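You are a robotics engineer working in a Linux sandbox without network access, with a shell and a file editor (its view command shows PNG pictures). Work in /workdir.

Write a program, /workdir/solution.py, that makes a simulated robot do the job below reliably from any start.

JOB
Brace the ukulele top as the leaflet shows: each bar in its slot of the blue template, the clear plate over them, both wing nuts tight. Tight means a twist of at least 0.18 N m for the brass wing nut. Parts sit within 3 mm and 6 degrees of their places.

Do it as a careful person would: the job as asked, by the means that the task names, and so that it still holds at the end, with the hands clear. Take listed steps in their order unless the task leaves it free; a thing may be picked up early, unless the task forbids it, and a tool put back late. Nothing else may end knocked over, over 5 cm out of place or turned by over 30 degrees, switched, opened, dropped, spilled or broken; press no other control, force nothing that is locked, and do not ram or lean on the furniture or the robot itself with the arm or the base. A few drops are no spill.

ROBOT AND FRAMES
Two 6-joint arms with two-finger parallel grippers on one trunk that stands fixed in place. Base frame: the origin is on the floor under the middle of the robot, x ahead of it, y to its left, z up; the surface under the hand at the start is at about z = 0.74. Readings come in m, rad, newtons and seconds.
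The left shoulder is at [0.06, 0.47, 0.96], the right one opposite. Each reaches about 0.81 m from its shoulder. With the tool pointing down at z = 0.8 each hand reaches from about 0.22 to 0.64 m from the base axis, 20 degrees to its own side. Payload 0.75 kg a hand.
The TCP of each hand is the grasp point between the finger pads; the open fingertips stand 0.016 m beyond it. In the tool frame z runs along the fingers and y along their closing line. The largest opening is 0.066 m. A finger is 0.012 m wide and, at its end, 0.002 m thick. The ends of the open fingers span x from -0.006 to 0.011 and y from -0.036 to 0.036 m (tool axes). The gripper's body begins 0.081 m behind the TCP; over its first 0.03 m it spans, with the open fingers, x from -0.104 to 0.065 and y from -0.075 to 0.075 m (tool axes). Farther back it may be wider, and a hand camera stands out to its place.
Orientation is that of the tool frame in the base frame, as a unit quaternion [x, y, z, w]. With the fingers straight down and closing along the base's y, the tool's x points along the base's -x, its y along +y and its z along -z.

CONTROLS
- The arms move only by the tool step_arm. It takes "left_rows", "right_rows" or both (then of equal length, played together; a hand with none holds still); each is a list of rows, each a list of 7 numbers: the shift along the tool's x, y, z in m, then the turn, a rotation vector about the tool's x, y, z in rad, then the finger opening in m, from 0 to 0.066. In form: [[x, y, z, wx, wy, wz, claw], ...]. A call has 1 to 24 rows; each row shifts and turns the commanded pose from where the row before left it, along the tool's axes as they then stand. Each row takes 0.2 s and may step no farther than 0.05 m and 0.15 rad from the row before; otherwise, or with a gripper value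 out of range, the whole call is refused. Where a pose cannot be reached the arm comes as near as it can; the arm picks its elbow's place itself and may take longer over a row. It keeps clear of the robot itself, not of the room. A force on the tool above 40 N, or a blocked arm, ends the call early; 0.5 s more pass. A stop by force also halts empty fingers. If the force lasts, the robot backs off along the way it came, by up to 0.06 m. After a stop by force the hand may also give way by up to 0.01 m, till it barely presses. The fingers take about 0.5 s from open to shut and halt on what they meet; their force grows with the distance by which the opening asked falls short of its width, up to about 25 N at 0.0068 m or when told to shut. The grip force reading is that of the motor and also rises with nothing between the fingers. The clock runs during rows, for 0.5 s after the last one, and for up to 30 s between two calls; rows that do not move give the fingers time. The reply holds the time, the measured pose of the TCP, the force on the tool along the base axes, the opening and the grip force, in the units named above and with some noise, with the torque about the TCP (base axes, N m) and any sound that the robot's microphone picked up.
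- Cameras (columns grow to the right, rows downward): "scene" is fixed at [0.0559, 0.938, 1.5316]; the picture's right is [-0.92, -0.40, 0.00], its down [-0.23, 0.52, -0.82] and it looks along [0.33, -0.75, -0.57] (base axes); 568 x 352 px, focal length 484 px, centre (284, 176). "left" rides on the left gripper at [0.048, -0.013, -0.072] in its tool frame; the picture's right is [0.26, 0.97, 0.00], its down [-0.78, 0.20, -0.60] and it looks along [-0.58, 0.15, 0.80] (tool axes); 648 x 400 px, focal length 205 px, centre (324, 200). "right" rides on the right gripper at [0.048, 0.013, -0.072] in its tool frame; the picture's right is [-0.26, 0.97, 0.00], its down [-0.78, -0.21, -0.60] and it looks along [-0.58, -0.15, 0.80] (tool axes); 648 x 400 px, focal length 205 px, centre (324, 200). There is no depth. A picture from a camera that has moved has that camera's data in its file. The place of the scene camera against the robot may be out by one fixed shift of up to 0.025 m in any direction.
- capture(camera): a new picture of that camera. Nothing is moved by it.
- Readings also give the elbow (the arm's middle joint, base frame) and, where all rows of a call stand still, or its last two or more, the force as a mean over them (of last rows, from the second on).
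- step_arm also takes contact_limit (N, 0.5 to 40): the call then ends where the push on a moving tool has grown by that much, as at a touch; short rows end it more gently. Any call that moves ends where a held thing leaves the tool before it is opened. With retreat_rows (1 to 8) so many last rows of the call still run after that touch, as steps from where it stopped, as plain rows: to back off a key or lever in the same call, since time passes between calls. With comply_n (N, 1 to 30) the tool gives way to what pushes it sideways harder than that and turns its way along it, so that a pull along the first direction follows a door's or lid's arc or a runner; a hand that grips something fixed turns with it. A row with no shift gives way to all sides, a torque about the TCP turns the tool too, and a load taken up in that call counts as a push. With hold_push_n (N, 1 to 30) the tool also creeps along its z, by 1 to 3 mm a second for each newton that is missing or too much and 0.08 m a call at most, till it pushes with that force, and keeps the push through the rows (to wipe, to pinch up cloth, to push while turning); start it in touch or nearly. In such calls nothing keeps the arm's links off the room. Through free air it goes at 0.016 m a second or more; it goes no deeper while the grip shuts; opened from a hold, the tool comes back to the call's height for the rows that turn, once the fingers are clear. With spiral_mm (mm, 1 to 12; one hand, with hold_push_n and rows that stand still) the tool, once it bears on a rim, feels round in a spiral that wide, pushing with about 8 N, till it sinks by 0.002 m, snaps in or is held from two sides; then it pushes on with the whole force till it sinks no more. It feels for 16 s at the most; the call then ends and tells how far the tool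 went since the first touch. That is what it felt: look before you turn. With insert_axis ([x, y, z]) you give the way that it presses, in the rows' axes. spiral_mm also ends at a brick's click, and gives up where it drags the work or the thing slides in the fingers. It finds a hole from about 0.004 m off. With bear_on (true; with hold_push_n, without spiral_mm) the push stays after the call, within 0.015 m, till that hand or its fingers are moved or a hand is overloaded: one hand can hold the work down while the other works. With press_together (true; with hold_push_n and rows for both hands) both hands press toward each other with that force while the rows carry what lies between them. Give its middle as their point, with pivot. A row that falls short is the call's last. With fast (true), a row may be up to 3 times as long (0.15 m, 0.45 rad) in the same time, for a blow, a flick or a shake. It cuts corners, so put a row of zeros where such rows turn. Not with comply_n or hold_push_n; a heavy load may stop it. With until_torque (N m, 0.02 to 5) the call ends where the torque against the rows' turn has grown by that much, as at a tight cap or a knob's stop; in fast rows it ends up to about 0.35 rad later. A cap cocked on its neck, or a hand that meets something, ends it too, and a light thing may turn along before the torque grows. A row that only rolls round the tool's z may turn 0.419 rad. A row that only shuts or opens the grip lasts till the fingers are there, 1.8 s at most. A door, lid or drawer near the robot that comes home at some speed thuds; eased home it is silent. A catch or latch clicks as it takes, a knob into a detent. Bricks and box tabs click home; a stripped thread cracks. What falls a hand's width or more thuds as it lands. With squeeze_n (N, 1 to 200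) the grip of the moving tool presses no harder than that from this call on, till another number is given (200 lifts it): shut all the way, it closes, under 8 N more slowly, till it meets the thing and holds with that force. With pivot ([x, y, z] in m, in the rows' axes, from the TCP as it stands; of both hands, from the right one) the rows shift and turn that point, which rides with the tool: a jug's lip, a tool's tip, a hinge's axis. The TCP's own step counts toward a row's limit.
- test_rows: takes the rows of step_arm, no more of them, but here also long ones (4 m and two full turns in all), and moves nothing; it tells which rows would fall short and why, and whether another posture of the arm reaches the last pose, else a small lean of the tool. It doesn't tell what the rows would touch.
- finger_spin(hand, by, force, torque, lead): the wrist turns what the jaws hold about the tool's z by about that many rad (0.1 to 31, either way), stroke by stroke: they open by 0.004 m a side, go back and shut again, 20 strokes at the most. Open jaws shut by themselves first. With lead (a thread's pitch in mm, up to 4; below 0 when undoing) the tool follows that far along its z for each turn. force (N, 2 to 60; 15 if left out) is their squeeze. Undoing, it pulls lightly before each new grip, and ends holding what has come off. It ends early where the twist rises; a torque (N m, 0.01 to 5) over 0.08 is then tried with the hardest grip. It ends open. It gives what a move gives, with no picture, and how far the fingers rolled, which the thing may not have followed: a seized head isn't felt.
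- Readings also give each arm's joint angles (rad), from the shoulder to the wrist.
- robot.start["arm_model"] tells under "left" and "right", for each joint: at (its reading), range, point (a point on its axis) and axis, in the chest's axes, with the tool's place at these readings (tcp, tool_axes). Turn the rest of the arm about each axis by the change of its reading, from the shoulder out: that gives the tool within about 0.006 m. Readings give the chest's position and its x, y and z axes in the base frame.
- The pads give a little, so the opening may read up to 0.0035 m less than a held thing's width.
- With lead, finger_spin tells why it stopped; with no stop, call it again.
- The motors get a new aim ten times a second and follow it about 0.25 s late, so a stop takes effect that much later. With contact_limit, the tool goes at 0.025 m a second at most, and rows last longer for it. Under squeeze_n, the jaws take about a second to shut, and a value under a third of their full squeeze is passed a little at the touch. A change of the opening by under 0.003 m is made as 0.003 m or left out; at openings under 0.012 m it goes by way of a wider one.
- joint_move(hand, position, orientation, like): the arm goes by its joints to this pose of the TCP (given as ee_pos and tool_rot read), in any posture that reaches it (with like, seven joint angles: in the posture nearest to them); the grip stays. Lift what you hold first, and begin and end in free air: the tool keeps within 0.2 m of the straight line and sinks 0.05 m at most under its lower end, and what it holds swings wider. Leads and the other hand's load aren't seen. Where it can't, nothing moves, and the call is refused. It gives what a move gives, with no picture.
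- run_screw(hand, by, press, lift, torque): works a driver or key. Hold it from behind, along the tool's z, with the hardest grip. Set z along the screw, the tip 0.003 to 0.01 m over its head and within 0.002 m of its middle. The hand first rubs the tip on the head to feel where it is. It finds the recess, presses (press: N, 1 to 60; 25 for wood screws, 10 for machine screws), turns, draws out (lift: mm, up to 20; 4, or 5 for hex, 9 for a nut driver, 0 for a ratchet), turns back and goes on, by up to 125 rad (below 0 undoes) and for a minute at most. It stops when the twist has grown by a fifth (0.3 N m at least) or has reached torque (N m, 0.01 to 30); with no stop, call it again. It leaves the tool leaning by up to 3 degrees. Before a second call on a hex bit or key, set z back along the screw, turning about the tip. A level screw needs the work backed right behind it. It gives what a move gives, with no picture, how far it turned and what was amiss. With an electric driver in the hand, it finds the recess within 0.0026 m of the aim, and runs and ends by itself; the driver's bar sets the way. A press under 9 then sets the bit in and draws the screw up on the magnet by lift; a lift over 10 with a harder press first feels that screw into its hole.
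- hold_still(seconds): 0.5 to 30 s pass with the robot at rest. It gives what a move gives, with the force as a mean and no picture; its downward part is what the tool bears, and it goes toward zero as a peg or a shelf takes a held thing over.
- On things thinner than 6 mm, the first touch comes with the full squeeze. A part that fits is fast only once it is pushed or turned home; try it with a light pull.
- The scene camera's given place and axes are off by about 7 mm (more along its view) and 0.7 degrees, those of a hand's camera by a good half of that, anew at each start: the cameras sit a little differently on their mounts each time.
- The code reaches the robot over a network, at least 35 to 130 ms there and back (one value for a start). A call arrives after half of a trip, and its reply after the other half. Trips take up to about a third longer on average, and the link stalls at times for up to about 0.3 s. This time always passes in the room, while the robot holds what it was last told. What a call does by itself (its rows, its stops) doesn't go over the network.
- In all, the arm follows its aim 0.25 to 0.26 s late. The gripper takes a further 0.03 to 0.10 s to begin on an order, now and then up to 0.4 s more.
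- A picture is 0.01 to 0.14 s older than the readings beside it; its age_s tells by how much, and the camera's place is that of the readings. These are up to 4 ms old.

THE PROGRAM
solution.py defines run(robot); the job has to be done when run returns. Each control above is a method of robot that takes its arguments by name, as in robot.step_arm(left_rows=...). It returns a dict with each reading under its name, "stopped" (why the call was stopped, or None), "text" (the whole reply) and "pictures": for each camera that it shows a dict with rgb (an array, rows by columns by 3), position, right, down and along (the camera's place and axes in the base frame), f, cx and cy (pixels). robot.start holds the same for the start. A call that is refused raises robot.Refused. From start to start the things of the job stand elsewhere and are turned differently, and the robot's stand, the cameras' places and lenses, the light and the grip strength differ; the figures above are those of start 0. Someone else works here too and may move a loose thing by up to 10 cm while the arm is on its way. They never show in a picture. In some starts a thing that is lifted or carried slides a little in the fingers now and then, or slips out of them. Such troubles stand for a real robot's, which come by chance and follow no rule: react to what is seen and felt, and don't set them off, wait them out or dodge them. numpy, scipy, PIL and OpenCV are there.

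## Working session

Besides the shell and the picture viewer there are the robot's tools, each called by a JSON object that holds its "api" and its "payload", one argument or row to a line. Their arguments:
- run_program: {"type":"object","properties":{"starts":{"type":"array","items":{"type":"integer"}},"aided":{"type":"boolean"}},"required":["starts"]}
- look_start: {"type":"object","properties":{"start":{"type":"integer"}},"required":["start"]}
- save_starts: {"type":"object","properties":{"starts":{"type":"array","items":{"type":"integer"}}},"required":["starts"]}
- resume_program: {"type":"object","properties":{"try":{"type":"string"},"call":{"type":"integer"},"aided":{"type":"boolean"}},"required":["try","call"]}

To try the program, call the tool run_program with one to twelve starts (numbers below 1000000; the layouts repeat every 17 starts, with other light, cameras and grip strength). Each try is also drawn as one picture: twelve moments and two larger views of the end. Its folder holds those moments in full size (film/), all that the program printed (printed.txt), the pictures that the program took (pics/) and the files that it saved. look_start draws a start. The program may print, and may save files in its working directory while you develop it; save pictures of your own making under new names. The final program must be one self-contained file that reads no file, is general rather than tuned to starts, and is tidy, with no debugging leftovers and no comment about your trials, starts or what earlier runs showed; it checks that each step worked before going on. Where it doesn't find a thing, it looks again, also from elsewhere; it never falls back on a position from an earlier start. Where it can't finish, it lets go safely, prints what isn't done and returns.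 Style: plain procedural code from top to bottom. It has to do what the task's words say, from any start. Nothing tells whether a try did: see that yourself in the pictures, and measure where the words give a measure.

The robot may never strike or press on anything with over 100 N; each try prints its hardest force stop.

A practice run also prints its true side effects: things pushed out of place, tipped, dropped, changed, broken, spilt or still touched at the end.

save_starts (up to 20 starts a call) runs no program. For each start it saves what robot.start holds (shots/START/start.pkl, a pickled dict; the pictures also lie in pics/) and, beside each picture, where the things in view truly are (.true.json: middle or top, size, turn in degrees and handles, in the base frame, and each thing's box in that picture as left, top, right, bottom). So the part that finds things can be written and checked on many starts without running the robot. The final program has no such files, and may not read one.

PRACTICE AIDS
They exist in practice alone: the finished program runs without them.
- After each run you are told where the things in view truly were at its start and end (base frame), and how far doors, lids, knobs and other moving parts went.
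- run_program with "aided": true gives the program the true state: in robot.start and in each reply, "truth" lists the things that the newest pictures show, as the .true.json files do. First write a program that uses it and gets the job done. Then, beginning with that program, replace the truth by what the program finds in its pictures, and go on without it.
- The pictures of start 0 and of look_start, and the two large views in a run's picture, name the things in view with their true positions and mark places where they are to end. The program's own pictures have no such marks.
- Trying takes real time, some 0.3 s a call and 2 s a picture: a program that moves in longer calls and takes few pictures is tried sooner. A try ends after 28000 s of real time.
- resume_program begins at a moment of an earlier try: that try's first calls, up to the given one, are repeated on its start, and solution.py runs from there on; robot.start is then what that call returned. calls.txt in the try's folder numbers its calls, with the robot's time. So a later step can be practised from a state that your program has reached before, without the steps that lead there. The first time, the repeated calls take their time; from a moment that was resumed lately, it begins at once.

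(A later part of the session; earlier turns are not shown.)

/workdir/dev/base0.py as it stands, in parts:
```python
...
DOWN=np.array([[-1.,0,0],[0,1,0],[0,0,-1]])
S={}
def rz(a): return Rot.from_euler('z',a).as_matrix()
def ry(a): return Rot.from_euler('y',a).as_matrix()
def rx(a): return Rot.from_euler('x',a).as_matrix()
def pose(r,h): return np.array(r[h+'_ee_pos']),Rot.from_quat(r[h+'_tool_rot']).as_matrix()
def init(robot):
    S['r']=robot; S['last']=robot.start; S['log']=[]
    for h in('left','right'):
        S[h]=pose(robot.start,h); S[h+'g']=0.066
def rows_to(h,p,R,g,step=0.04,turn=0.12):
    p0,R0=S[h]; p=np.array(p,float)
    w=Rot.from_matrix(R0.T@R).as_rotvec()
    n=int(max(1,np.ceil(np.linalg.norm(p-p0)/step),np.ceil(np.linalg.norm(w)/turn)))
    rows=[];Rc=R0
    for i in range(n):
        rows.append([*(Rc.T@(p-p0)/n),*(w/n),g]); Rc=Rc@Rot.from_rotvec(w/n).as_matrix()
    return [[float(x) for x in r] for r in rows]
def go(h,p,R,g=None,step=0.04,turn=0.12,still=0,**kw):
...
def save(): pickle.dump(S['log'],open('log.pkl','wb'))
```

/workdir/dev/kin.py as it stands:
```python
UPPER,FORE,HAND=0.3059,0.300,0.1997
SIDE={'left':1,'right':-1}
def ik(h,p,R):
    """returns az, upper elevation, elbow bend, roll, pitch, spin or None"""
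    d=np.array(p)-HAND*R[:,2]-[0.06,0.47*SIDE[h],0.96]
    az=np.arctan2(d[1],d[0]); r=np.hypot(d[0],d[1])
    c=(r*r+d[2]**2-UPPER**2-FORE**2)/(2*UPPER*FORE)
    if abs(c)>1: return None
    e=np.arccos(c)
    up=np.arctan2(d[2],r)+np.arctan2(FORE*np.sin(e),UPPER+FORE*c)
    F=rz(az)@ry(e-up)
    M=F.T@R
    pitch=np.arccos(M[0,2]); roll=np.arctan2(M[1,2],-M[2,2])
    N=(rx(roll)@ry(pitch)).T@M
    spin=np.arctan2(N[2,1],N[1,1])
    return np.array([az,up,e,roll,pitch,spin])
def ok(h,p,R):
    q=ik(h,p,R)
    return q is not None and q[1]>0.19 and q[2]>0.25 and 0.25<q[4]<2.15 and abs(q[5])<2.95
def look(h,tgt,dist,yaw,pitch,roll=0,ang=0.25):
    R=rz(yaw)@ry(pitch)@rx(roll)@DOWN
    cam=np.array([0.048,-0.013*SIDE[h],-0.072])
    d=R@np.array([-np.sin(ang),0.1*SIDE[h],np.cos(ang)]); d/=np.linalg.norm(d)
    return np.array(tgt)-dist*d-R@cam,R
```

```bash
cd /workdir; python3 -c "
import pickle,cv2,numpy as np
L=pickle.load(open('runs/005_start0/log.pkl','rb'))
ims=[cv2.resize(l['pic']['rgb'][:260],None,fx=0.5,fy=0.5,interpolation=cv2.INTER_AREA) for l in L]
for i,im in enumerate(ims): cv2.putText(im,str(i),(2,14),0,0.5,(255,255,0))
M=np.vstack([np.hstack(ims[i*6:i*6+6]) for i in range(8)])
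cv2.imwrite('v/a.png',M[...,::-1])
"
```

```text
(no output)
```

View /workdir/v/a.png

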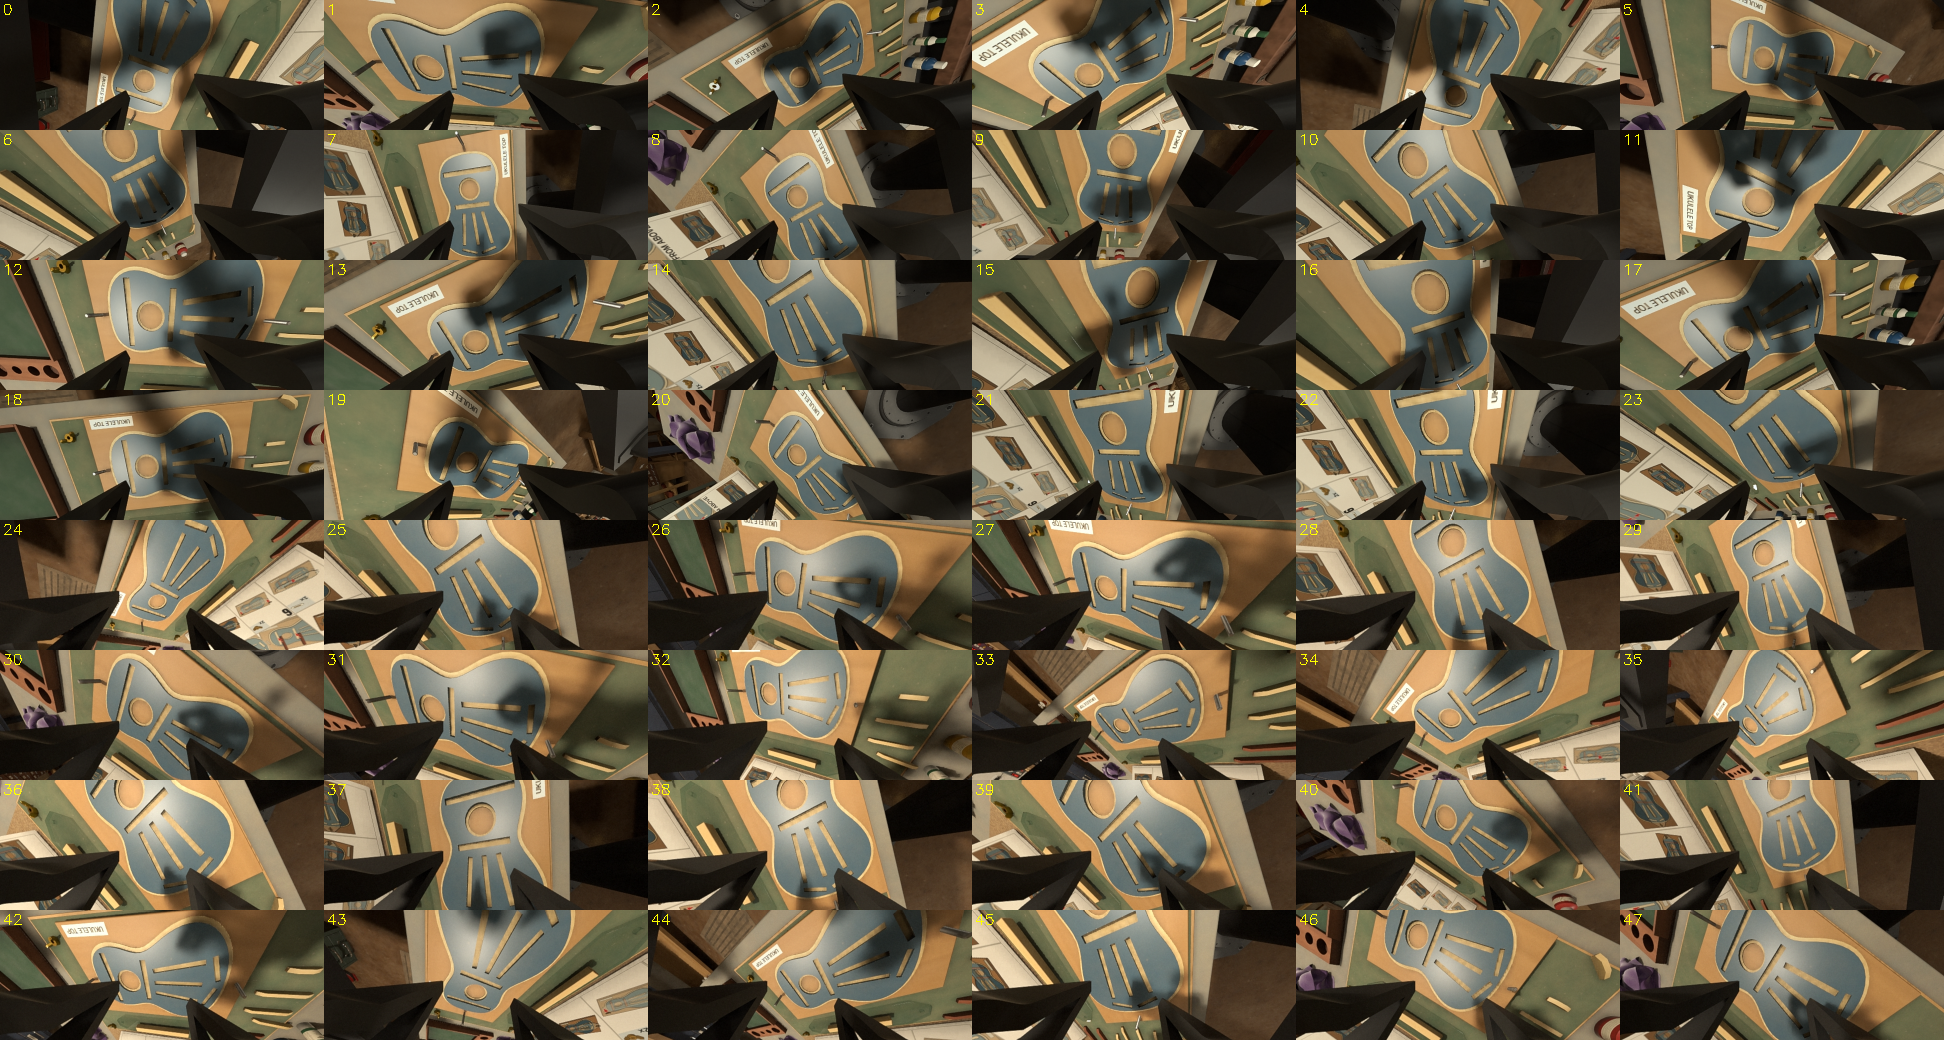

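```bash
cd /workdir; cat > dev/util.py <<'E'
import pickle,cv2,numpy as np
from scipy.spatial.transform import Rotation as Rot
np.set_printoptions(linewidth=200,suppress=True,precision=4)
def campose(pic):
    R=np.array([pic['right'],pic['down'],pic['along']]).T
    u,s,v=np.linalg.svd(R); return np.array(pic['position'],float),u@v
def proj(P,c,R,f=204.7,cx=323.5,cy=199.5):
    q=(np.asarray(P)-c)@R
    return q[...,:2]/q[...,2:]*f+[cx,cy]
def ortho(rgb,c,R,x0,x1,y0,y1,z,res):
    xs=np.arange(x1,x0,-res); ys=np.arange(y1,y0,-res)
    P=np.stack([*np.meshgrid(xs,ys,indexing='ij'),np.full((len(xs),len(ys)),z)],-1)
    uv=proj(P,c,R).astype(np.float32); uv[((P-c)@R)[...,2]<0.01]=-10
    return cv2.remap(rgb,uv[...,0],uv[...,1],cv2.INTER_CUBIC)
E
cat > /tmp/a.py <<'E'
import sys; sys.path.insert(0,'dev')
from util import *
L=pickle.load(open('runs/005_start0/log.pkl','rb'))
o=[]
for i in (18,7,12,32):
    c,R=campose(L[i]['pic']); o.append(ortho(L[i]['pic']['rgb'],c,R,0.413-.13,0.413+.13,-.065-.2,-.065+.2,0.768,0.0005)[:520,:800])
cv2.imwrite('v/a.png',np.vstack([np.hstack(o[:2]),np.hstack(o[2:])])[...,::-1])
im=L[12]['pic']['rgb']
cv2.imwrite('v/b.png',cv2.resize(im[0:230,140:600],None,fx=3.5,fy=3.5,interpolation=cv2.INTER_CUBIC)[...,::-1])
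E
python3 /tmp/a.py
```

```text
(no output)
```

View /workdir/v/a.png

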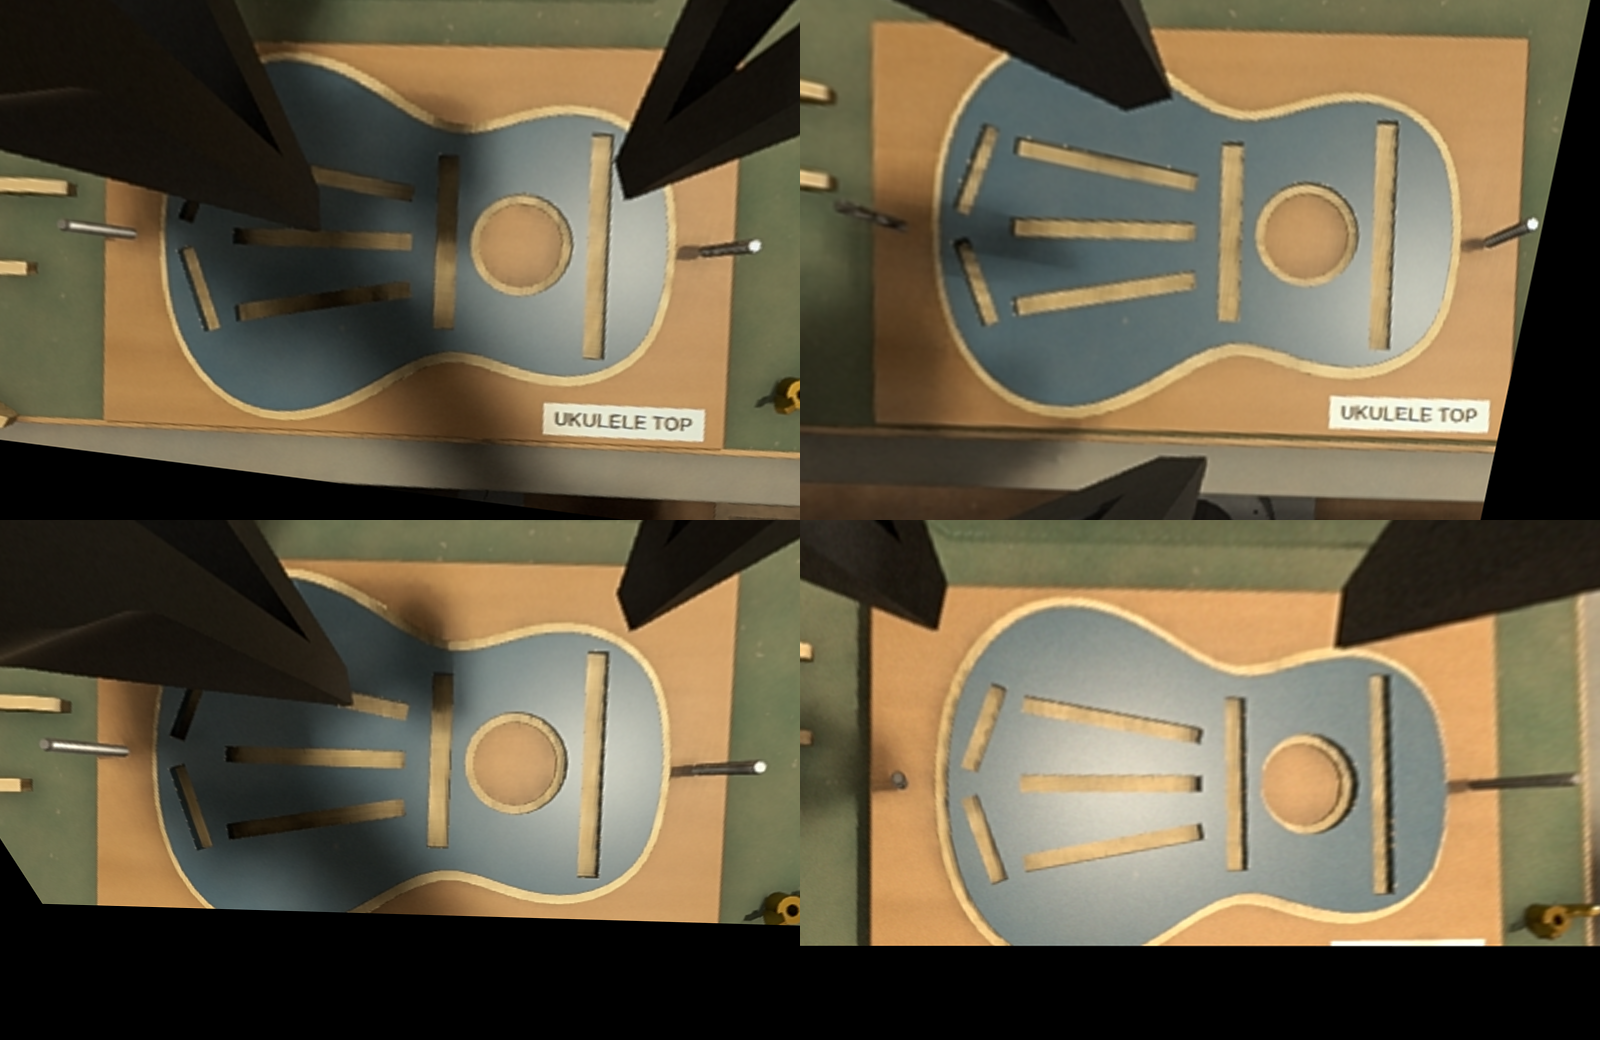

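View /workdir/v/b.png

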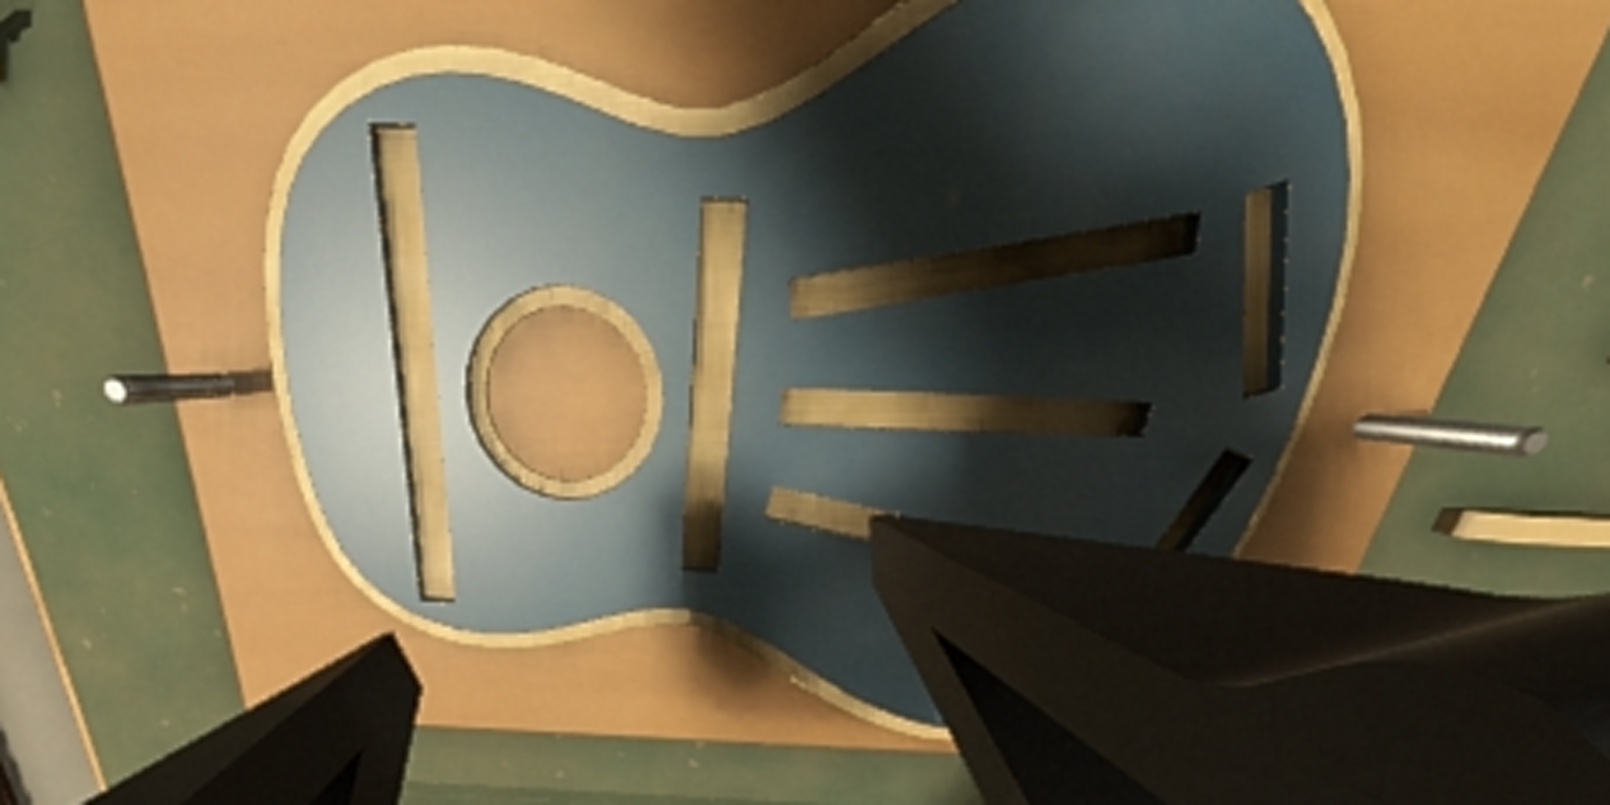

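```bash
cd /workdir; cat > dev/ba.py <<'E'
import sys; sys.path.insert(0,'dev')
from util import *
from scipy.interpolate import CubicSpline
from scipy.optimize import least_squares
from scipy import ndimage as ni
# model in mm, jig frame (x forward,y left), z above table
ang=np.radians(np.arange(-90,91,7.5))
pts=np.array([(0,-127.5),(25,-126),(45,-120),(60,-106),(66.5,-82),(64,-55),(57,-30),(55.5,-20),(58,-5),(68,20),(80,45),(87,68),(83,90),(67,112),(42,124),(20,127),(0,127.5)])
a=np.arctan2(pts[:,1],pts[:,0]); r0=CubicSpline(a,np.hypot(*pts.T))(ang)
names='z0 z1 z2 lcY lcL lcW scY scL scW cbY lbL lbW sbX sbY sbA hX hY hA hL hW holeY holeR'.split()
th0=np.r_[[25,27.5,31, -93,110,11, -17,86,11, 46.5,90,9, 32.7,46,10.5, 29,111,17.6,44,9, -54.5,25.5],r0]
def rect(cx,cy,a,L,W,n=12,m=2):
    d=np.array([np.cos(a),np.sin(a)]); e=np.array([-d[1],d[0]]); c=np.array([cx,cy]); P=[];N=[]
    for s in(1,-1):
        for t in np.linspace(-1,1,n): P.append(c+d*t*(L/2-3)+s*e*W/2); N.append(s*e)
        for t in np.linspace(-1,1,m): P.append(c+s*d*L/2+e*t*W/8); N.append(s*d)
    return np.array(P),np.array(N)
def model(th):
    p=dict(zip(names,th)); P=[];N=[]   # N points out of the blue
    R=np.radians
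    for q in [(0,p['lcY'],0,p['lcL'],p['lcW']),(0,p['scY'],0,p['scL'],p['scW']),(0,p['cbY'],np.pi/2,p['lbL'],p['lbW'])]+[(s*p['sbX'],p['sbY'],R(90-s*p['sbA']),p['lbL'],p['lbW']) for s in(1,-1)]+[(s*p['hX'],p['hY'],R(-s*p['hA']),p['hL'],p['hW'],6) for s in(1,-1)]:
        a,b=rect(*q); P.append(a); N.append(-b)
    t=np.linspace(0,2*np.pi,24,endpoint=False); u=np.c_[np.cos(t),np.sin(t)]
    P.append(u*p['holeR']+[0,p['holeY']]); N.append(-u)
    cs=CubicSpline(ang,th[len(names):],bc_type='clamped'); t=np.radians(np.arange(-88,89,3.))
    r=cs(t); dr=cs(t,1); u=np.c_[np.cos(t),np.sin(t)]; v=np.c_[-u[:,1],u[:,0]]
    n=u*r[:,None]-v*dr[:,None]; n/=np.linalg.norm(n,axis=1)[:,None]
    for s in(1,-1): P.append(u*r[:,None]*[s,1]); N.append(n*[s,1])
    nb=sum(map(len,P))
    a,b=rect(0,0,0,200,324,20,2); P.append(a);N.append(b)
    a,b=rect(0,0,np.pi/2,324,200,30,2); P.append(a);N.append(b)
    return np.vstack(P),np.vstack(N),nb,p
def place(th,c,mdl=None):
    P,N,nb,p=mdl or model(th)
    face=((c[:2]-P)*N).sum(1)
    z=np.where(face>0,p['z1'],p['z2']); z[nb:]=p['z0']
    use=np.ones(len(P),bool); use[nb:]=face[nb:]<0
    return np.c_[P,z],np.c_[N,0*z],use,nb
def measure(rgb,uv,n,kind,rng):
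    s=np.arange(-rng-2,rng+2.01,0.25)
    X=(uv[:,None]+n[:,None]*s[None,:,None]).astype(np.float32)
    pr=cv2.remap(rgb,X[...,0],X[...,1],cv2.INTER_CUBIC)
    lg=np.log(np.maximum(pr,0)+12)
    ch=np.where(kind[:,None],lg[...,0]-lg[...,2],1.5*(lg[...,1]-lg[...,0]))
    g=ni.gaussian_filter1d(ch,4,axis=1,order=1)*4
    g[:,:8]=0; g[:,-8:]=0
    k=np.argmax(g*np.exp(-.5*(s/rng/1.2)**2),1); i=np.arange(len(k)); st=g[i,k]
    a=pr[i,np.clip(k-7,0,len(s)-1)]; b=pr[i,np.clip(k+7,0,len(s)-1)]
    g2=ni.gaussian_filter1d((pr*(b-a)[:,None]).sum(2),2.5,axis=1,order=1)
    g2=np.where(abs(np.arange(len(s))-k[:,None])<=5,g2,-1e9); k2=np.argmax(g2,1); k2=np.clip(k2,1,len(s)-2)
    y0,y1,y2=g2[i,k2-1],g2[i,k2],g2[i,k2+1]
    off=s[k2]+0.25*np.clip(0.5*(y0-y2)/(y0-2*y1+y2-1e-9),-.5,.5)
    ok=(st>0.06)&(a.max(1)>40)&(b.max(1)>55)&(abs(k2-k)<5)&(uv[:,0]>4)&(uv[:,0]<643)&(uv[:,1]>4)&(uv[:,1]<395)
    return off,ok
def obs(rgb,th,c,R,rng):
    P,N,use,nb=place(th,c); T=np.c_[-N[:,1],N[:,0],N[:,2]]
    uv=proj(P,c,R); t=proj(P+T*.1,c,R)-uv; n=np.c_[t[:,1],-t[:,0]]; n/=np.linalg.norm(n,axis=1)[:,None]
    n*=np.sign(((proj(P+N*.1,c,R)-uv)*n).sum(1))[:,None]
    off,ok=measure(rgb,uv,n,np.arange(len(P))<nb,rng); ok&=use&(((P-c)@R)[:,2]>20)
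    return ok,(uv+n*off[:,None])[ok],n[ok]
def upd(c,R,x): return c+x[:3],Rot.from_rotvec(x[3:]/200).as_matrix()@R
def track(rgb,th,c,R,rngs):
    for rng in rngs:
        ok,uv,n=obs(rgb,th,c,R,rng); P=place(th,c)[0][ok]
        f=lambda x:np.r_[((proj(P,*upd(c,R,x))-uv)*n).sum(1),x*.01]
        o=least_squares(f,np.zeros(6),loss='cauchy',f_scale=max(.3,rng/6)); c,R=upd(c,R,o.x)
    return c,R,(abs(o.fun[:-6])<.7).sum(),np.median(abs(o.fun[:-6]))
def first(pic,jig,th):
    c,R=campose(pic); c=(c-[jig[0],jig[1],.74])*1000; rgb=pic['rgb'].astype(np.float32)
    o=ortho(rgb,c,R,-150,150,-200,200,31,1.); lg=np.log(np.maximum(o,0)+12); ch=np.clip(lg[...,0]-lg[...,2],-.1,.6)-.3; ch[o.max(2)<35]=0
    P,N,nb,p=model(th); T=np.zeros((220,300),np.float32)
    for d in(1,2,3):
      for s in(1,-1):
        Q=P[:nb]+s*N[:nb]*d; np.add.at(T,(np.round(110-Q[:,0]).astype(int),np.round(150-Q[:,1]).astype(int)),s)
    m=cv2.matchTemplate(cv2.GaussianBlur(ch.astype(np.float32),(0,0),1.5),T,cv2.TM_CCORR); i,j=np.unravel_index(m.argmax(),m.shape)
    c=c-[40-i,50-j,0]
    return track(rgb,th,c,R,[8,6,6,4,4,3,2,2])
if __name__=='__main__':
    D=[]
    for run,jig in(('005_start0',(.413,-.065)),('005_start5',(.413,-.015))):
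        for l in pickle.load(open(f'runs/{run}/log.pkl','rb')):
            c,R,n,e=first(l['pic'],jig,th0); D.append(dict(l=l,c=c,R=R,n=n,e=e,run=run,jig=jig,rgb=l['pic']['rgb'].astype(np.float32)))
    print([(d['n'].item(),round(d['e'].item(),2)) for d in D[::6]])
    th=th0.copy()
    for it in range(8):
        H=np.eye(len(th))*1e-3; g=np.zeros(len(th)); mods=[model(th+np.eye(len(th))[k]*.01) for k in range(len(th))]
        for d in D:
            d['c'],d['R'],d['n'],d['e']=track(d['rgb'],th,d['c'],d['R'],[3,2])
            if d['n']<80: continue
            c,R=d['c'],d['R']; ok,uv,n=obs(d['rgb'],th,c,R,2); P=place(th,c)[0][ok]
            f=lambda P,c,R:((proj(P,c,R)-uv)*n).sum(1); r=f(P,c,R); w=1/np.sqrt(1+(r/.4)**2)
            A=np.array([(f(place(th,c,m)[0][ok],c,R)-r)/.01 for m in mods]).T*w[:,None]
            B=np.array([(f(P,*upd(c,R,np.eye(6)[k]*.01))-r)/.01 for k in range(6)]).T*w[:,None]
            A=A-B@np.linalg.lstsq(B,A,rcond=None)[0]; H+=A.T@A; g+=A.T@(r*w)
        H[0,0]+=1e6; th-=np.linalg.solve(H,g)
        print(it,np.median([d['e'] for d in D]),min(d['n'] for d in D))
    print({k:round(float(v),2) for k,v in zip(names,th)},np.round(th[len(names):],1).tolist())
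    for d in D: del d['rgb']
    pickle.dump((th,D),open('dev/ba.pkl','wb'))
E
time python3 dev/ba.py
```

```text
[(113, 0.45), (105, 0.39), (130, 0.51), (134, 0.45), (158, 0.47), (126, 0.58), (105, 0.82), (128, 0.64), (120, 0.54), (115, 0.4), (164, 0.41), (168, 0.47), (107, 0.53), (149, 0.54), (124, 0.66), (62, 0.71)]
0 0.5008865550165877 52
1 0.3384383616355626 56
2 0.2025802467925673 59
3 0.14685987691716954 58
4 0.13926881014890674 53
5 0.1344414940594746 55
6 0.1347299814365877 57
7 0.13382442435539144 54
{'z0': 25.0, 'z1': 32.19, 'z2': 32.04, 'lcY': -93.1, 'lcL': 110.5, 'lcW': 10.23, 'scY': -18.39, 'scL': 86.31, 'scW': 10.29, 'cbY': 43.72, 'lbL': 89.3, 'lbW': 8.25, 'sbX': 31.23, 'sbY': 42.71, 'sbA': 9.99, 'hX': 27.27, 'hY': 106.72, 'hA': 19.91, 'hL': 43.79, 'hW': 8.02, 'holeY': -55.75, 'holeR': 25.06} [126.6, 126.7, 126.8, 124.7, 117.5, 105.4, 88.8, 72.9, 63.4, 58.9, 57.8, 58.8, 62.1, 67.9, 76.6, 87.8, 100.1, 110.9, 119.0, 123.5, 125.8, 126.4, 126.0, 125.2, 124.8]
real	2m10.791s
user	3m8.366s
sys	0m9.190s
```

```bash
cd /workdir; cat > dev/cal.py <<'E'
import sys; sys.path.insert(0,'dev')
from util import *
from scipy.optimize import least_squares
exec(open('dev/base0.py').read()); exec(open('dev/kin.py').read())
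th,D=pickle.load(open('dev/ba.pkl','rb'))
T0=np.array([[0,0,1],[0,1,0],[-1,0,0.]])
def fk(h,q,full=False):
    az,up,e,roll,pitch,spin=q
    A=rz(az); U=A@ry(-up); F=U@ry(e); W=F@rx(roll)@ry(pitch); R=W@rx(spin)@T0
    s=np.array([0.06,0.47*SIDE[h],0.96]); el=s+U[:,0]*UPPER; w=el+F[:,0]*FORE
    if full: return [s,s,el,w,w,w],[np.array([0,0,1.]),-A[:,1],A[:,1],F[:,0],W[:,1],W[:,0]],w+HAND*R[:,2],R
    return w+HAND*R[:,2],R
def grav(h,q):
    O,A,p,R=fk(h,q,True)
    ms=[(2,(O[1]+O[2])/2,.8),(3,(O[2]+O[3])/2,.75),(6,O[3]+R@[-.012,0,.1],.75)]
    return np.array([sum(np.cross(c-O[j],[0,0,-9.81*m])@A[j] for k,c,m in ms if j<k) for j in range(6)])
if __name__=='__main__':
  for run in('005_start0','005_start5'):
    for h in('right','left'):
        G=[d for d in D if d['run']==run and d['l']['cam']==h and d['n']>110]
        Q=[];M=[];E=[];TG=[];DIR=[]
        for d in G:
            l=d['l']; p,R=pose(l['last'],h); c,C=campose(l['pic'])
            j=np.array(l['last'][h+'_joint angles']); Q.append(ik(h,p,R)); M.append((R.T@(c-p),R.T@C)); TG.append(grav(h,Q[-1])); DIR.append(ik(h,*l['cmd'])-Q[-1])
        m=np.mean([a for a,b in M],0); Mr=Rot.from_matrix([b for a,b in M]).mean().as_matrix()
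        Q=[ik(h,c-C@Mr.T@m,C@Mr.T) for c,C in (campose(d['l']['pic']) for d in G)]
        def res(x,mode):
            o=[]
            for d,q,t,dr in zip(G,Q,TG,DIR):
                dq=x[:6].copy()
                if mode>0: dq+=x[13:19]*t
                if mode>1: dq+=x[19:25]*np.tanh(t/.03)
                if mode>2: dq+=x[25:31]*np.tanh(dr/.002)
                p,R=fk(h,q+dq); c=p+R@(m+x[6:9]); C=R@Rot.from_rotvec(x[9:12]).as_matrix()@Mr
                ct=d['c']/1000+[*d['jig'],.74+x[12]]
                o.append(np.r_[(c-ct)*1000,Rot.from_matrix(C@d['R'].T).as_rotvec()*200])
            return np.array(o)
        print(run,h,len(G),'mount',m,'raw rms',np.sqrt((res(np.zeros(31),0)**2).mean(0)),'mean',res(np.zeros(31),0).mean(0))
        for mode in range(4):
            o=least_squares(lambda x:np.r_[res(x,mode).ravel(),x*20],np.zeros(31),loss='soft_l1')
            print('  mode',mode,'rms',np.round(np.sqrt((res(o.x,mode)**2).mean(0)),2),'off deg',np.round(np.degrees(o.x[:6]),2),'cam',np.round(o.x[6:9]*1e3,1),np.round(np.degrees(o.x[9:12]),2),'z',round(o.x[12]*1e3,1),'\n        ',np.round(np.degrees(o.x[13:13+6*mode]),2))
E
python3 dev/cal.py
```

```text
005_start0 right 24 mount [ 0.0474  0.0127 -0.0718] raw rms [1.4898 3.5481 1.568  3.8709 5.5435 5.9159] mean [ 1.1048  3.163  -1.2631 -2.6365 -5.0073 -5.7597]
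  mode 0 rms [0.59 0.82 0.71 0.36 0.41 0.26] off deg [-0.47  0.42 -0.21  1.53  0.97 -1.29] cam [ 2.2  0.4 -0.8] [-0.45  0.37 -1.29] z 4.7 
         []
  mode 1 rms [0.59 0.7  0.44 0.37 0.51 0.33] off deg [-0.47  1.05  0.09  1.54  1.13 -1.29] cam [ 2.1  0.3 -0.6] [-0.43  0.33 -1.29] z 5.4 
         [-0.    0.08 -0.11  0.33 -0.18  0.14]
  mode 2 rms [0.59 0.69 0.43 0.36 0.51 0.33] off deg [-0.47  0.54  0.08  1.53  1.14 -1.29] cam [ 2.1  0.3 -0.6] [-0.43  0.35 -1.29] z 5.6 
         [ 0.    0.08 -0.14 -0.03 -0.31  0.07  0.   -0.54  0.08  0.07  0.03  0.02]
  mode 3 rms [0.57 0.66 0.44 0.36 0.5  0.35] off deg [-0.47  0.55  0.04  1.54  1.16 -1.29] cam [ 2.2  0.3 -0.6] [-0.43  0.36 -1.29] z 5.8 
         [-0.    0.08 -0.12 -0.07 -0.3   0.08 -0.   -0.55  0.04  0.07  0.03  0.04  0.03 -0.01 -0.    0.02  0.03 -0.02]
005_start0 left 24 mount [ 0.048  -0.0126 -0.0717] raw rms [7.3612 3.6319 2.531  6.1729 3.5841 2.0961] mean [ 5.7861 -3.1655  2.1313  6.1471  3.4049  1.2815]
  mode 0 rms [0.5  1.   0.78 0.43 0.3  0.32] off deg [-0.31  1.35  1.22 -0.61 -1.74  0.26] cam [ 2.2  7.1 -2.1] [ 0.07 -0.22  0.24] z 10.5 
         []
  mode 1 rms [0.48 0.93 0.54 0.52 0.31 0.32] off deg [-0.31  2.36  0.79 -0.58 -1.56  0.25] cam [ 2.2  7.1 -2.4] [ 0.09 -0.2   0.23] z 10.7 
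         [ 0.    0.12  0.13 -0.18 -0.96  0.46]
  mode 2 rms [0.48 0.92 0.52 0.52 0.3  0.32] off deg [-0.31  1.22  0.42 -0.57 -1.04  0.26] cam [ 2.2  7.1 -2.5] [ 0.09 -0.19  0.24] z 11.1 
         [ 0.    0.13  0.1  -0.01 -0.7   0.03 -0.   -1.22  0.42 -0.03 -0.53  0.08]
  mode 3 rms [0.47 0.86 0.51 0.51 0.3  0.36] off deg [-0.31  1.26  0.63 -0.44 -1.06  0.25] cam [ 2.2  7.1 -1.8] [ 0.09 -0.18  0.23] z 10.8 
         [-0.    0.13 -0.02 -0.12 -0.7   0.05 -0.   -1.26  0.63 -0.   -0.49  0.07 -0.05 -0.   -0.02  0.13 -0.01  0.02]
005_start5 right 24 mount [ 0.0486  0.012  -0.0721] raw rms [3.2074 4.15   8.9008 6.1869 2.3478 2.0174] mean [-1.9493 -2.403   8.7237 -6.0381 -1.8481  1.421 ]
  mode 0 rms [0.67 0.82 1.13 0.7  0.46 0.3 ] off deg [-0.33  1.07  1.1   1.85 -1.22 -0.25] cam [-4.9 -0.8  6.1] [ 0.17  0.22 -0.25] z 7.7 
         []
  mode 1 rms [0.62 0.73 0.83 0.79 0.39 0.32] off deg [-0.33  1.97  0.56  1.85 -1.02 -0.24] cam [-4.9 -0.9  5.4] [ 0.21  0.23 -0.24] z 9.4 
         [ 0.    0.11  0.14 -0.33 -0.53  0.73]
  mode 2 rms [0.62 0.74 0.82 0.74 0.38 0.35] off deg [-0.32  1.03  0.31  1.85 -0.9  -0.24] cam [-5.  -0.8  5.3] [ 0.2   0.22 -0.24] z 10.0 
         [-0.    0.12  0.1   0.05 -0.28  0.   -0.   -1.03  0.31 -0.07 -0.08  0.08]
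  mode 3 rms [0.63 0.74 0.81 0.72 0.37 0.33] off deg [-0.33  1.05  0.51  1.84 -0.88 -0.23] cam [-5.  -0.8  5.3] [ 0.2   0.22 -0.23] z 10.3 
         [-0.    0.12 -0.02  0.04 -0.3   0.05  0.   -1.05  0.51 -0.07 -0.07  0.07  0.01 -0.01 -0.04 -0.02 -0.02 -0.04]
005_start5 left 22 mount [ 0.0482 -0.0129 -0.0717] raw rms [ 8.7768  3.8862  6.3797 15.5633  7.2703 22.0581] mean [  3.4716   2.2234  -3.9951  15.4591  -7.0812 -21.9217]
  mode 0 rms [1.48 2.2  1.57 0.88 0.73 0.44] off deg [ 0.54  2.72  1.89 -3.87 -2.27 -2.43] cam [ 0.4 -5.6 -6.8] [-0.11  0.18 -2.4 ] z 21.8 
         []
  mode 1 rms [1.37 2.11 0.68 1.19 0.58 0.57] off deg [ 0.56  4.98  2.19 -3.88 -2.01 -2.43] cam [ 0.3 -5.7 -6.1] [-0.12  0.16 -2.4 ] z 22.5 
         [ 0.    0.27 -0.09  0.02 -0.86  0.33]
  mode 2 rms [1.4  2.16 0.63 1.15 0.57 0.55] off deg [ 0.56  2.57  1.24 -3.87 -2.12 -2.44] cam [ 0.3 -5.7 -6.2] [-0.12  0.16 -2.4 ] z 23.2 
         [ 0.    0.28 -0.2  -0.91 -0.99  0.    0.   -2.57  1.24  0.16  0.22  0.07]
  mode 3 rms [1.23 2.28 0.6  1.18 0.57 0.58] off deg [ 0.55  2.61  1.1  -3.88 -2.04 -2.44] cam [ 0.2 -5.8 -5.6] [-0.11  0.16 -2.41] z 23.5 
         [-0.    0.28 -0.12 -0.89 -0.85  0.01  0.   -2.61  1.1   0.16  0.2   0.09 -0.06  0.02  0.04 -0.03 -0.04 -0.03]
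```

```bash
cd /workdir; cat > dev/cal2.py <<'E'
exec(open('dev/cal.py').read().split("if __name__")[0])
def fk2(h,q,L):
    az,up,e,roll,pitch,spin=q
    A=rz(az); U=A@ry(-up); F=U@ry(e); R=F@rx(roll)@ry(pitch)@rx(spin)@T0
    return np.array([0.06,0.47*SIDE[h],0.96])+U[:,0]*(UPPER+L[0])+F[:,0]*(FORE+L[1])+(HAND+L[2])*R[:,2]+A[:,1]*L[3]+A[:,0]*L[4],R
for run in('005_start0','005_start5'):
    for h in('right','left'):
        G=[d for d in D if d['run']==run and d['l']['cam']==h and d['n']>110]
        M=[];DIR=[]
        for d in G:
            l=d['l']; p,R=pose(l['last'],h); c,C=campose(l['pic']); M.append((R.T@(c-p),R.T@C)); DIR.append(ik(h,*l['cmd'])-ik(h,p,R))
        m=np.mean([a for a,b in M],0); Mr=Rot.from_matrix([b for a,b in M]).mean().as_matrix()
        Q=[ik(h,c-C@Mr.T@m,C@Mr.T) for c,C in (campose(d['l']['pic']) for d in G)]; TG=[grav(h,q) for q in Q]
        def res(x,mode):
            o=[]; x=x*mode
            for d,q,t,dr in zip(G,Q,TG,DIR):
                dq=x[:6]+x[18:24]*t+x[29:35]*np.tanh(dr/.002)+x[35:41]*(q-np.mean(Q,0))+x[41:47]*np.tanh(t/.01)
                p,R=fk2(h,q+dq,x[24:29]); c=p+R@(m+x[6:9]); C=R@Rot.from_rotvec(x[9:12]).as_matrix()@Mr
                B=Rot.from_rotvec(x[15:18]).as_matrix()
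                ct=B@(d['c']/1000)+[*d['jig'],.74]+x[12:15]
                o.append(np.r_[(c-ct)*1000,Rot.from_matrix(C@(B@d['R']).T).as_rotvec()*200])
            return np.array(o)
        print(run,h)
        for name,idx in (('base t',[]),('tilt',[15,16]),('grav',range(19,24)),('len',range(24,29)),('dir',range(29,35)),('gain',range(35,41)),('sgn',range(44,47)),('grav+tilt',[15,16,*range(19,24)])):
            mode=np.zeros(47); mode[1:11]=1; mode[12:15]=1; mode[17]=1; mode[list(idx)]=1; I=np.nonzero(mode)[0]
            def full(y):
                x=np.zeros(47); x[I]=y; return x
            o=least_squares(lambda y:np.r_[res(full(y),mode).ravel(),y*10],np.zeros(len(I)),loss='soft_l1'); x=full(o.x)
            print('  ',name,np.round(np.sqrt((res(x,mode)**2).mean(0)),2),'off',np.round(np.degrees(x[1:6]),1),'cam',np.round(x[6:9]*1e3,1),np.round(np.degrees(x[9:11]),1),'jig',np.round(x[12:15]*1e3,1),np.round(np.degrees(x[17]),1),'|',np.round(x[list(idx)]*1e3,1))
E
python3 dev/cal2.py
```

```text
005_start0 right
   base t [0.41 0.47 0.39 0.28 0.38 0.24] off [-0.3 -1.   1.5  1.  -2.4] cam [ 1.6  1.2 -0.4] [-0.5  0.4] jig [-1.   5.1  1.7] 0.3 | []
   tilt [0.36 0.38 0.35 0.2  0.32 0.17] off [-0.2 -0.9  1.3  1.  -2.4] cam [ 1.6  1.4 -0.3] [-0.4  0.4] jig [0.1 4.2 2.2] 0.4 | [-2.7 -4.5]
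   grav [0.41 0.45 0.38 0.29 0.38 0.23] off [-0.4 -0.3  1.5  0.9 -2.4] cam [ 1.6  1.1 -0.3] [-0.5  0.4] jig [-1.   5.2  1.1] 0.3 | [ -0.1  -3.4   0.4  -1.7 -19.7]
   len [0.38 0.28 0.35 0.27 0.37 0.24] off [-0.1 -0.6  1.5  0.9 -2.4] cam [1.7 1.1 1.6] [-0.5  0.4] jig [3.3 9.4 0.2] 0.3 | [ 2.5  1.5  1.6 -0.5  3.6]
   dir [0.39 0.43 0.39 0.28 0.39 0.24] off [-0.3 -1.   1.5  1.  -2.4] cam [ 1.7  1.2 -0.4] [-0.5  0.4] jig [-1.   5.1  1.6] 0.3 | [ 0.3 -0.1  0.1  0.2  0.5 -0.4]
   gain [0.39 0.29 0.35 0.25 0.42 0.2 ] off [-0.  -0.9  1.5  1.2 -2.4] cam [1.6 1.1 2.1] [-0.5  0.4] jig [-1.6  4.6  1.3] 0.3 | [ 9.9  8.1  6.  -2.3  1.3 -0.8]
   sgn [0.4  0.47 0.39 0.25 0.4  0.23] off [-0.3 -0.9  1.5  0.9 -2.4] cam [ 1.6  1.2 -0.2] [-0.5  0.4] jig [-1.1  5.1  1.2] 0.3 | [ 0.3  0.2 -0.5]
   grav+tilt [0.36 0.35 0.33 0.23 0.32 0.15] off [-0.1 -0.   1.3  1.  -2.4] cam [ 1.6  1.3 -0.4] [-0.4  0.4] jig [0.5 4.6 3.3] 0.4 | [ -1.3  -6.    0.1  -5.3  -2.2  -0.  -12.6]
005_start0 left
   base t [0.3  0.38 0.47 0.19 0.26 0.17] off [-0.3 -0.2 -0.7 -2.   1.1] cam [2.1 6.7 0.6] [ 0.  -0.2] jig [ 5.3 -3.2 -1. ] -0.2 | []
   tilt [0.27 0.39 0.35 0.21 0.22 0.18] off [-0.7 -0.2 -0.8 -2.   1. ] cam [2.  6.8 0.7] [ 0.  -0.2] jig [ 3.8 -2.5 -4.9] -0.1 | [3.3 6.4]
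   grav [0.3  0.38 0.46 0.21 0.21 0.17] off [-0.4 -0.2 -0.7 -1.9  1. ] cam [2.2 6.7 0.1] [ 0.  -0.1] jig [ 5.3 -3.  -0.6] -0.2 | [-0.1  0.3 -4.9 -6.4  3.3]
   len [0.29 0.25 0.36 0.2  0.26 0.17] off [-0.2 -0.1 -0.7 -2.   1.1] cam [2.1 6.8 2. ] [ 0.  -0.2] jig [ 8.2 -8.3 -3. ] -0.2 | [ 2.7  3.1  2.  -0.3  0.1]
   dir [0.28 0.33 0.45 0.21 0.24 0.2 ] off [-0.3 -0.1 -0.6 -2.   1. ] cam [2.2 6.7 0.9] [ 0.  -0.2] jig [ 5.2 -3.1 -0.8] -0.2 | [-0.5  0.1 -0.1  1.8 -0.4  0.2]
   gain [0.27 0.26 0.36 0.23 0.21 0.17] off [-0.3 -0.2 -0.7 -1.9  1. ] cam [2.1 6.8 2.5] [ 0.  -0.2] jig [ 5.3 -3.5 -2.1] -0.2 | [6.9 8.5 9.3 3.8 7.2 0. ]
   sgn [0.28 0.38 0.46 0.21 0.24 0.17] off [-0.3 -0.2 -0.7 -0.7  1.1] cam [2.2 6.7 0.3] [ 0.  -0.2] jig [ 5.3 -3.1 -0.7] -0.2 | [ -0.7 -23.3   0.1]
   grav+tilt [0.28 0.36 0.36 0.2  0.21 0.18] off [-0.8  0.4 -0.9 -1.9  1. ] cam [2.1 6.8 0.9] [ 0.1 -0.1] jig [ 2.9 -1.5 -7.6] -0.1 | [ 6.8  9.4  0.2 -2.8  5.  -3.8  4.6]
005_start5 right
   base t [0.5  0.39 0.85 0.5  0.41 0.22] off [-0.   0.1  1.9 -1.4 -0.8] cam [-5.4 -1.   7.6] [0.2 0.3] jig [0.2 5.7 1.3] 0.6 | []
   tilt [0.42 0.37 0.32 0.24 0.29 0.21] off [-1.   0.1  2.3 -1.4 -0.8] cam [-5.4 -1.3  7.1] [0.1 0.3] jig [-4.   4.8 -7.3] 0.6 | [-5.7 17.2]
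   grav [0.53 0.35 0.84 0.34 0.33 0.24] off [-0.1  1.2  1.8 -1.4 -0.8] cam [-5.2 -1.   6.8] [0.2 0.3] jig [0.5 5.9 1.6] 0.7 | [  0.3  -6.6 -13.1   0.4 -11.8]
   len [0.44 0.27 0.67 0.36 0.42 0.22] off [-0.6 -0.5  1.9 -1.3 -1. ] cam [-5.5 -1.2  5.5] [0.1 0.3] jig [ 0.9 12.7 -1.9] 0.9 | [ 5.8  7.7  5.5  3.6 -8.5]
   dir [0.5  0.4  0.84 0.49 0.4  0.22] off [-0.   0.1  1.9 -1.3 -0.8] cam [-5.4 -1.   7.5] [0.2 0.3] jig [0.1 5.6 1.7] 0.6 | [ 0.1  0.1 -0.4 -0.6  0.1 -0.5]
   gain [0.46 0.35 0.68 0.32 0.41 0.31] off [-0.4 -0.5  1.9 -1.2 -0.8] cam [-5.4 -1.1  9.3] [0.1 0.3] jig [ 1.2  6.9 -0.6] 0.6 | [ 6.1 14.1 14.7  7.1  6.8 -0.6]
   sgn [0.52 0.39 0.83 0.36 0.29 0.28] off [-0.2  0.   1.9 -1.4 -0.8] cam [-5.3 -1.   6.9] [0.2 0.3] jig [0.4 5.8 1.3] 0.6 | [-2.1 -1.  -0.7]
   grav+tilt [0.43 0.33 0.33 0.25 0.27 0.2 ] off [-1.3  0.9  2.3 -1.5 -0.8] cam [-5.4 -1.3  7.5] [0.1 0.3] jig [ -4.3   4.5 -10.2] 0.6 | [ -8.   19.1  -0.1  -4.2   2.2  -1.  -22.2]
005_start5 left
   base t [0.52 0.44 0.49 0.24 0.41 0.21] off [-0.3 -0.7 -4.1 -2.5 -3.7] cam [ 0.9 -3.6 -1.8] [-0.2  0.3] jig [  0.9 -12.7   2.4] -1.5 | []
   tilt [0.44 0.42 0.36 0.16 0.41 0.26] off [-0.7 -0.8 -4.3 -2.5 -3.8] cam [ 0.8 -3.5 -2. ] [-0.2  0.2] jig [ -0.9 -12.2  -1.5] -1.4 | [3.  7.8]
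   grav [0.52 0.44 0.47 0.21 0.39 0.21] off [-0.4 -0.9 -4.  -2.5 -3.8] cam [ 0.9 -3.6 -2.4] [-0.2  0.3] jig [  1.  -12.6   2.7] -1.5 | [-0.1  0.8 -6.8 -5.1 -1.2]
   len [0.39 0.32 0.42 0.19 0.4  0.21] off [ 0.  -0.4 -4.1 -2.5 -3.6] cam [ 0.6 -3.4  1.3] [-0.2  0.3] jig [  2.5 -20.6   0.5] -1.7 | [ 2.1  1.4  1.3 -3.   4.2]
   dir [0.49 0.44 0.45 0.25 0.41 0.19] off [-0.3 -0.7 -4.1 -2.5 -3.7] cam [ 0.9 -3.7 -2. ] [-0.2  0.3] jig [  0.7 -12.6   2.8] -1.5 | [ 0.1  0.3  0.5  0.3  0.2 -0.7]
   gain [0.36 0.34 0.4  0.23 0.38 0.24] off [ 0.2 -0.4 -4.1 -2.3 -3.8] cam [ 0.6 -3.5  1.2] [-0.2  0.2] jig [ -0.2 -12.4   2.7] -1.5 | [12.2  7.3  4.5  3.6  4.  -0.4]
   sgn [0.51 0.43 0.48 0.22 0.42 0.2 ] off [-0.3 -0.8 -4.1 -2.5 -3.8] cam [ 0.9 -3.6 -2. ] [-0.2  0.3] jig [  0.9 -12.7   2.5] -1.5 | [-0.5  0.3 -0. ]
   grav+tilt [0.44 0.42 0.34 0.16 0.37 0.29] off [-0.7  0.  -4.3 -2.5 -3.8] cam [ 0.8 -3.5 -1.9] [-0.2  0.2] jig [ -1.6 -11.6  -2.8] -1.4 | [ 4.8 10.   0.3 -3.8  3.5 -3.4  3.6]
```

```bash
cd /workdir
cat > dev/ctl.py <<'E'
T0=np.array([[0,0,1],[0,1,0],[-1,0,0.]])
def fk(h,q):
    az,up,e,roll,pitch,spin=q
    A=rz(az); U=A@ry(-up); F=U@ry(e); R=F@rx(roll)@ry(pitch)@rx(spin)@T0
    return np.array([0.06,0.47*SIDE[h],0.96])+U[:,0]*UPPER+F[:,0]*FORE+HAND*R[:,2],R
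def send(h,qs,g=0.066,still=1):
    rows=[]
    for q in qs:
        p,R=fk(h,q); rows+=rows_to(h,p,R,g,0.049,0.149); S[h]=(p,R)
    rows+=[[0,0,0,0,0,0,g]]*still
    for i in range(0,len(rows),24): r=S['r'].step_arm(**{h+'_rows':rows[i:i+24]})
    S['last']=r
    return ik(h,*pose(r,h))
E
cat dev/base0.py dev/kin.py dev/ctl.py - > solution.py <<'E'
def run(robot):
    init(robot); out=[]
    h='left'
    for p,R in (([0.40,0.12,0.86],DOWN),([0.53,0.08,0.84],ry(-0.25)@rx(-0.2)@DOWN)):
        qc=ik(h,p,R); send(h,[qc])
        half=np.array([4.5,15,10.5,4,5.5,5])*1e-3
        seq=[1,1.5,2,2.1,2.2,2.3,2.4,2.4,2.4,1.4,0.8,0.6,0.4,0.3,0.2,0.1,0,-.1,-.2,-.3,-.4,-.5,-.5,0.5,1,1.2,1.4,1.5,1.6,1.7,1.8,1.9,2,1,1,1]
        for s in seq:
            q=send(h,[qc+s*half],still=0); out.append(np.r_[s,(q-qc)/half])
        for k in range(2):
            r=robot.hold_still(seconds=3); out.append(np.r_[9,(ik(h,*pose(r,h))-qc)/half])
        for s in (-2,2,-2,2,0,0):
            q=send(h,[qc+s*half],still=1); out.append(np.r_[s,(q-qc)/half])
    np.save('out.npy',np.array(out))
    r=go(h,[0.4,0.15,0.9],DOWN)
    r=go(h,[0.4,0.15,0.9],DOWN,0.0)
    r=go(h,[0.36,0.14,0.80],DOWN,0.0)
    r=go(h,[0.36,0.14,0.74],DOWN,0.0,contact_limit=4); print(r['text'][-250:])
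    for i in range(2): print(robot.step_arm(left_rows=[[0,0,0,0,0,0,0]])['left_ee_pos'])
    print(robot.step_arm(left_rows=[[0,0,-0.04,0,0,0,0]])['left_ee_pos'])
E
```

```text
(no output)
```

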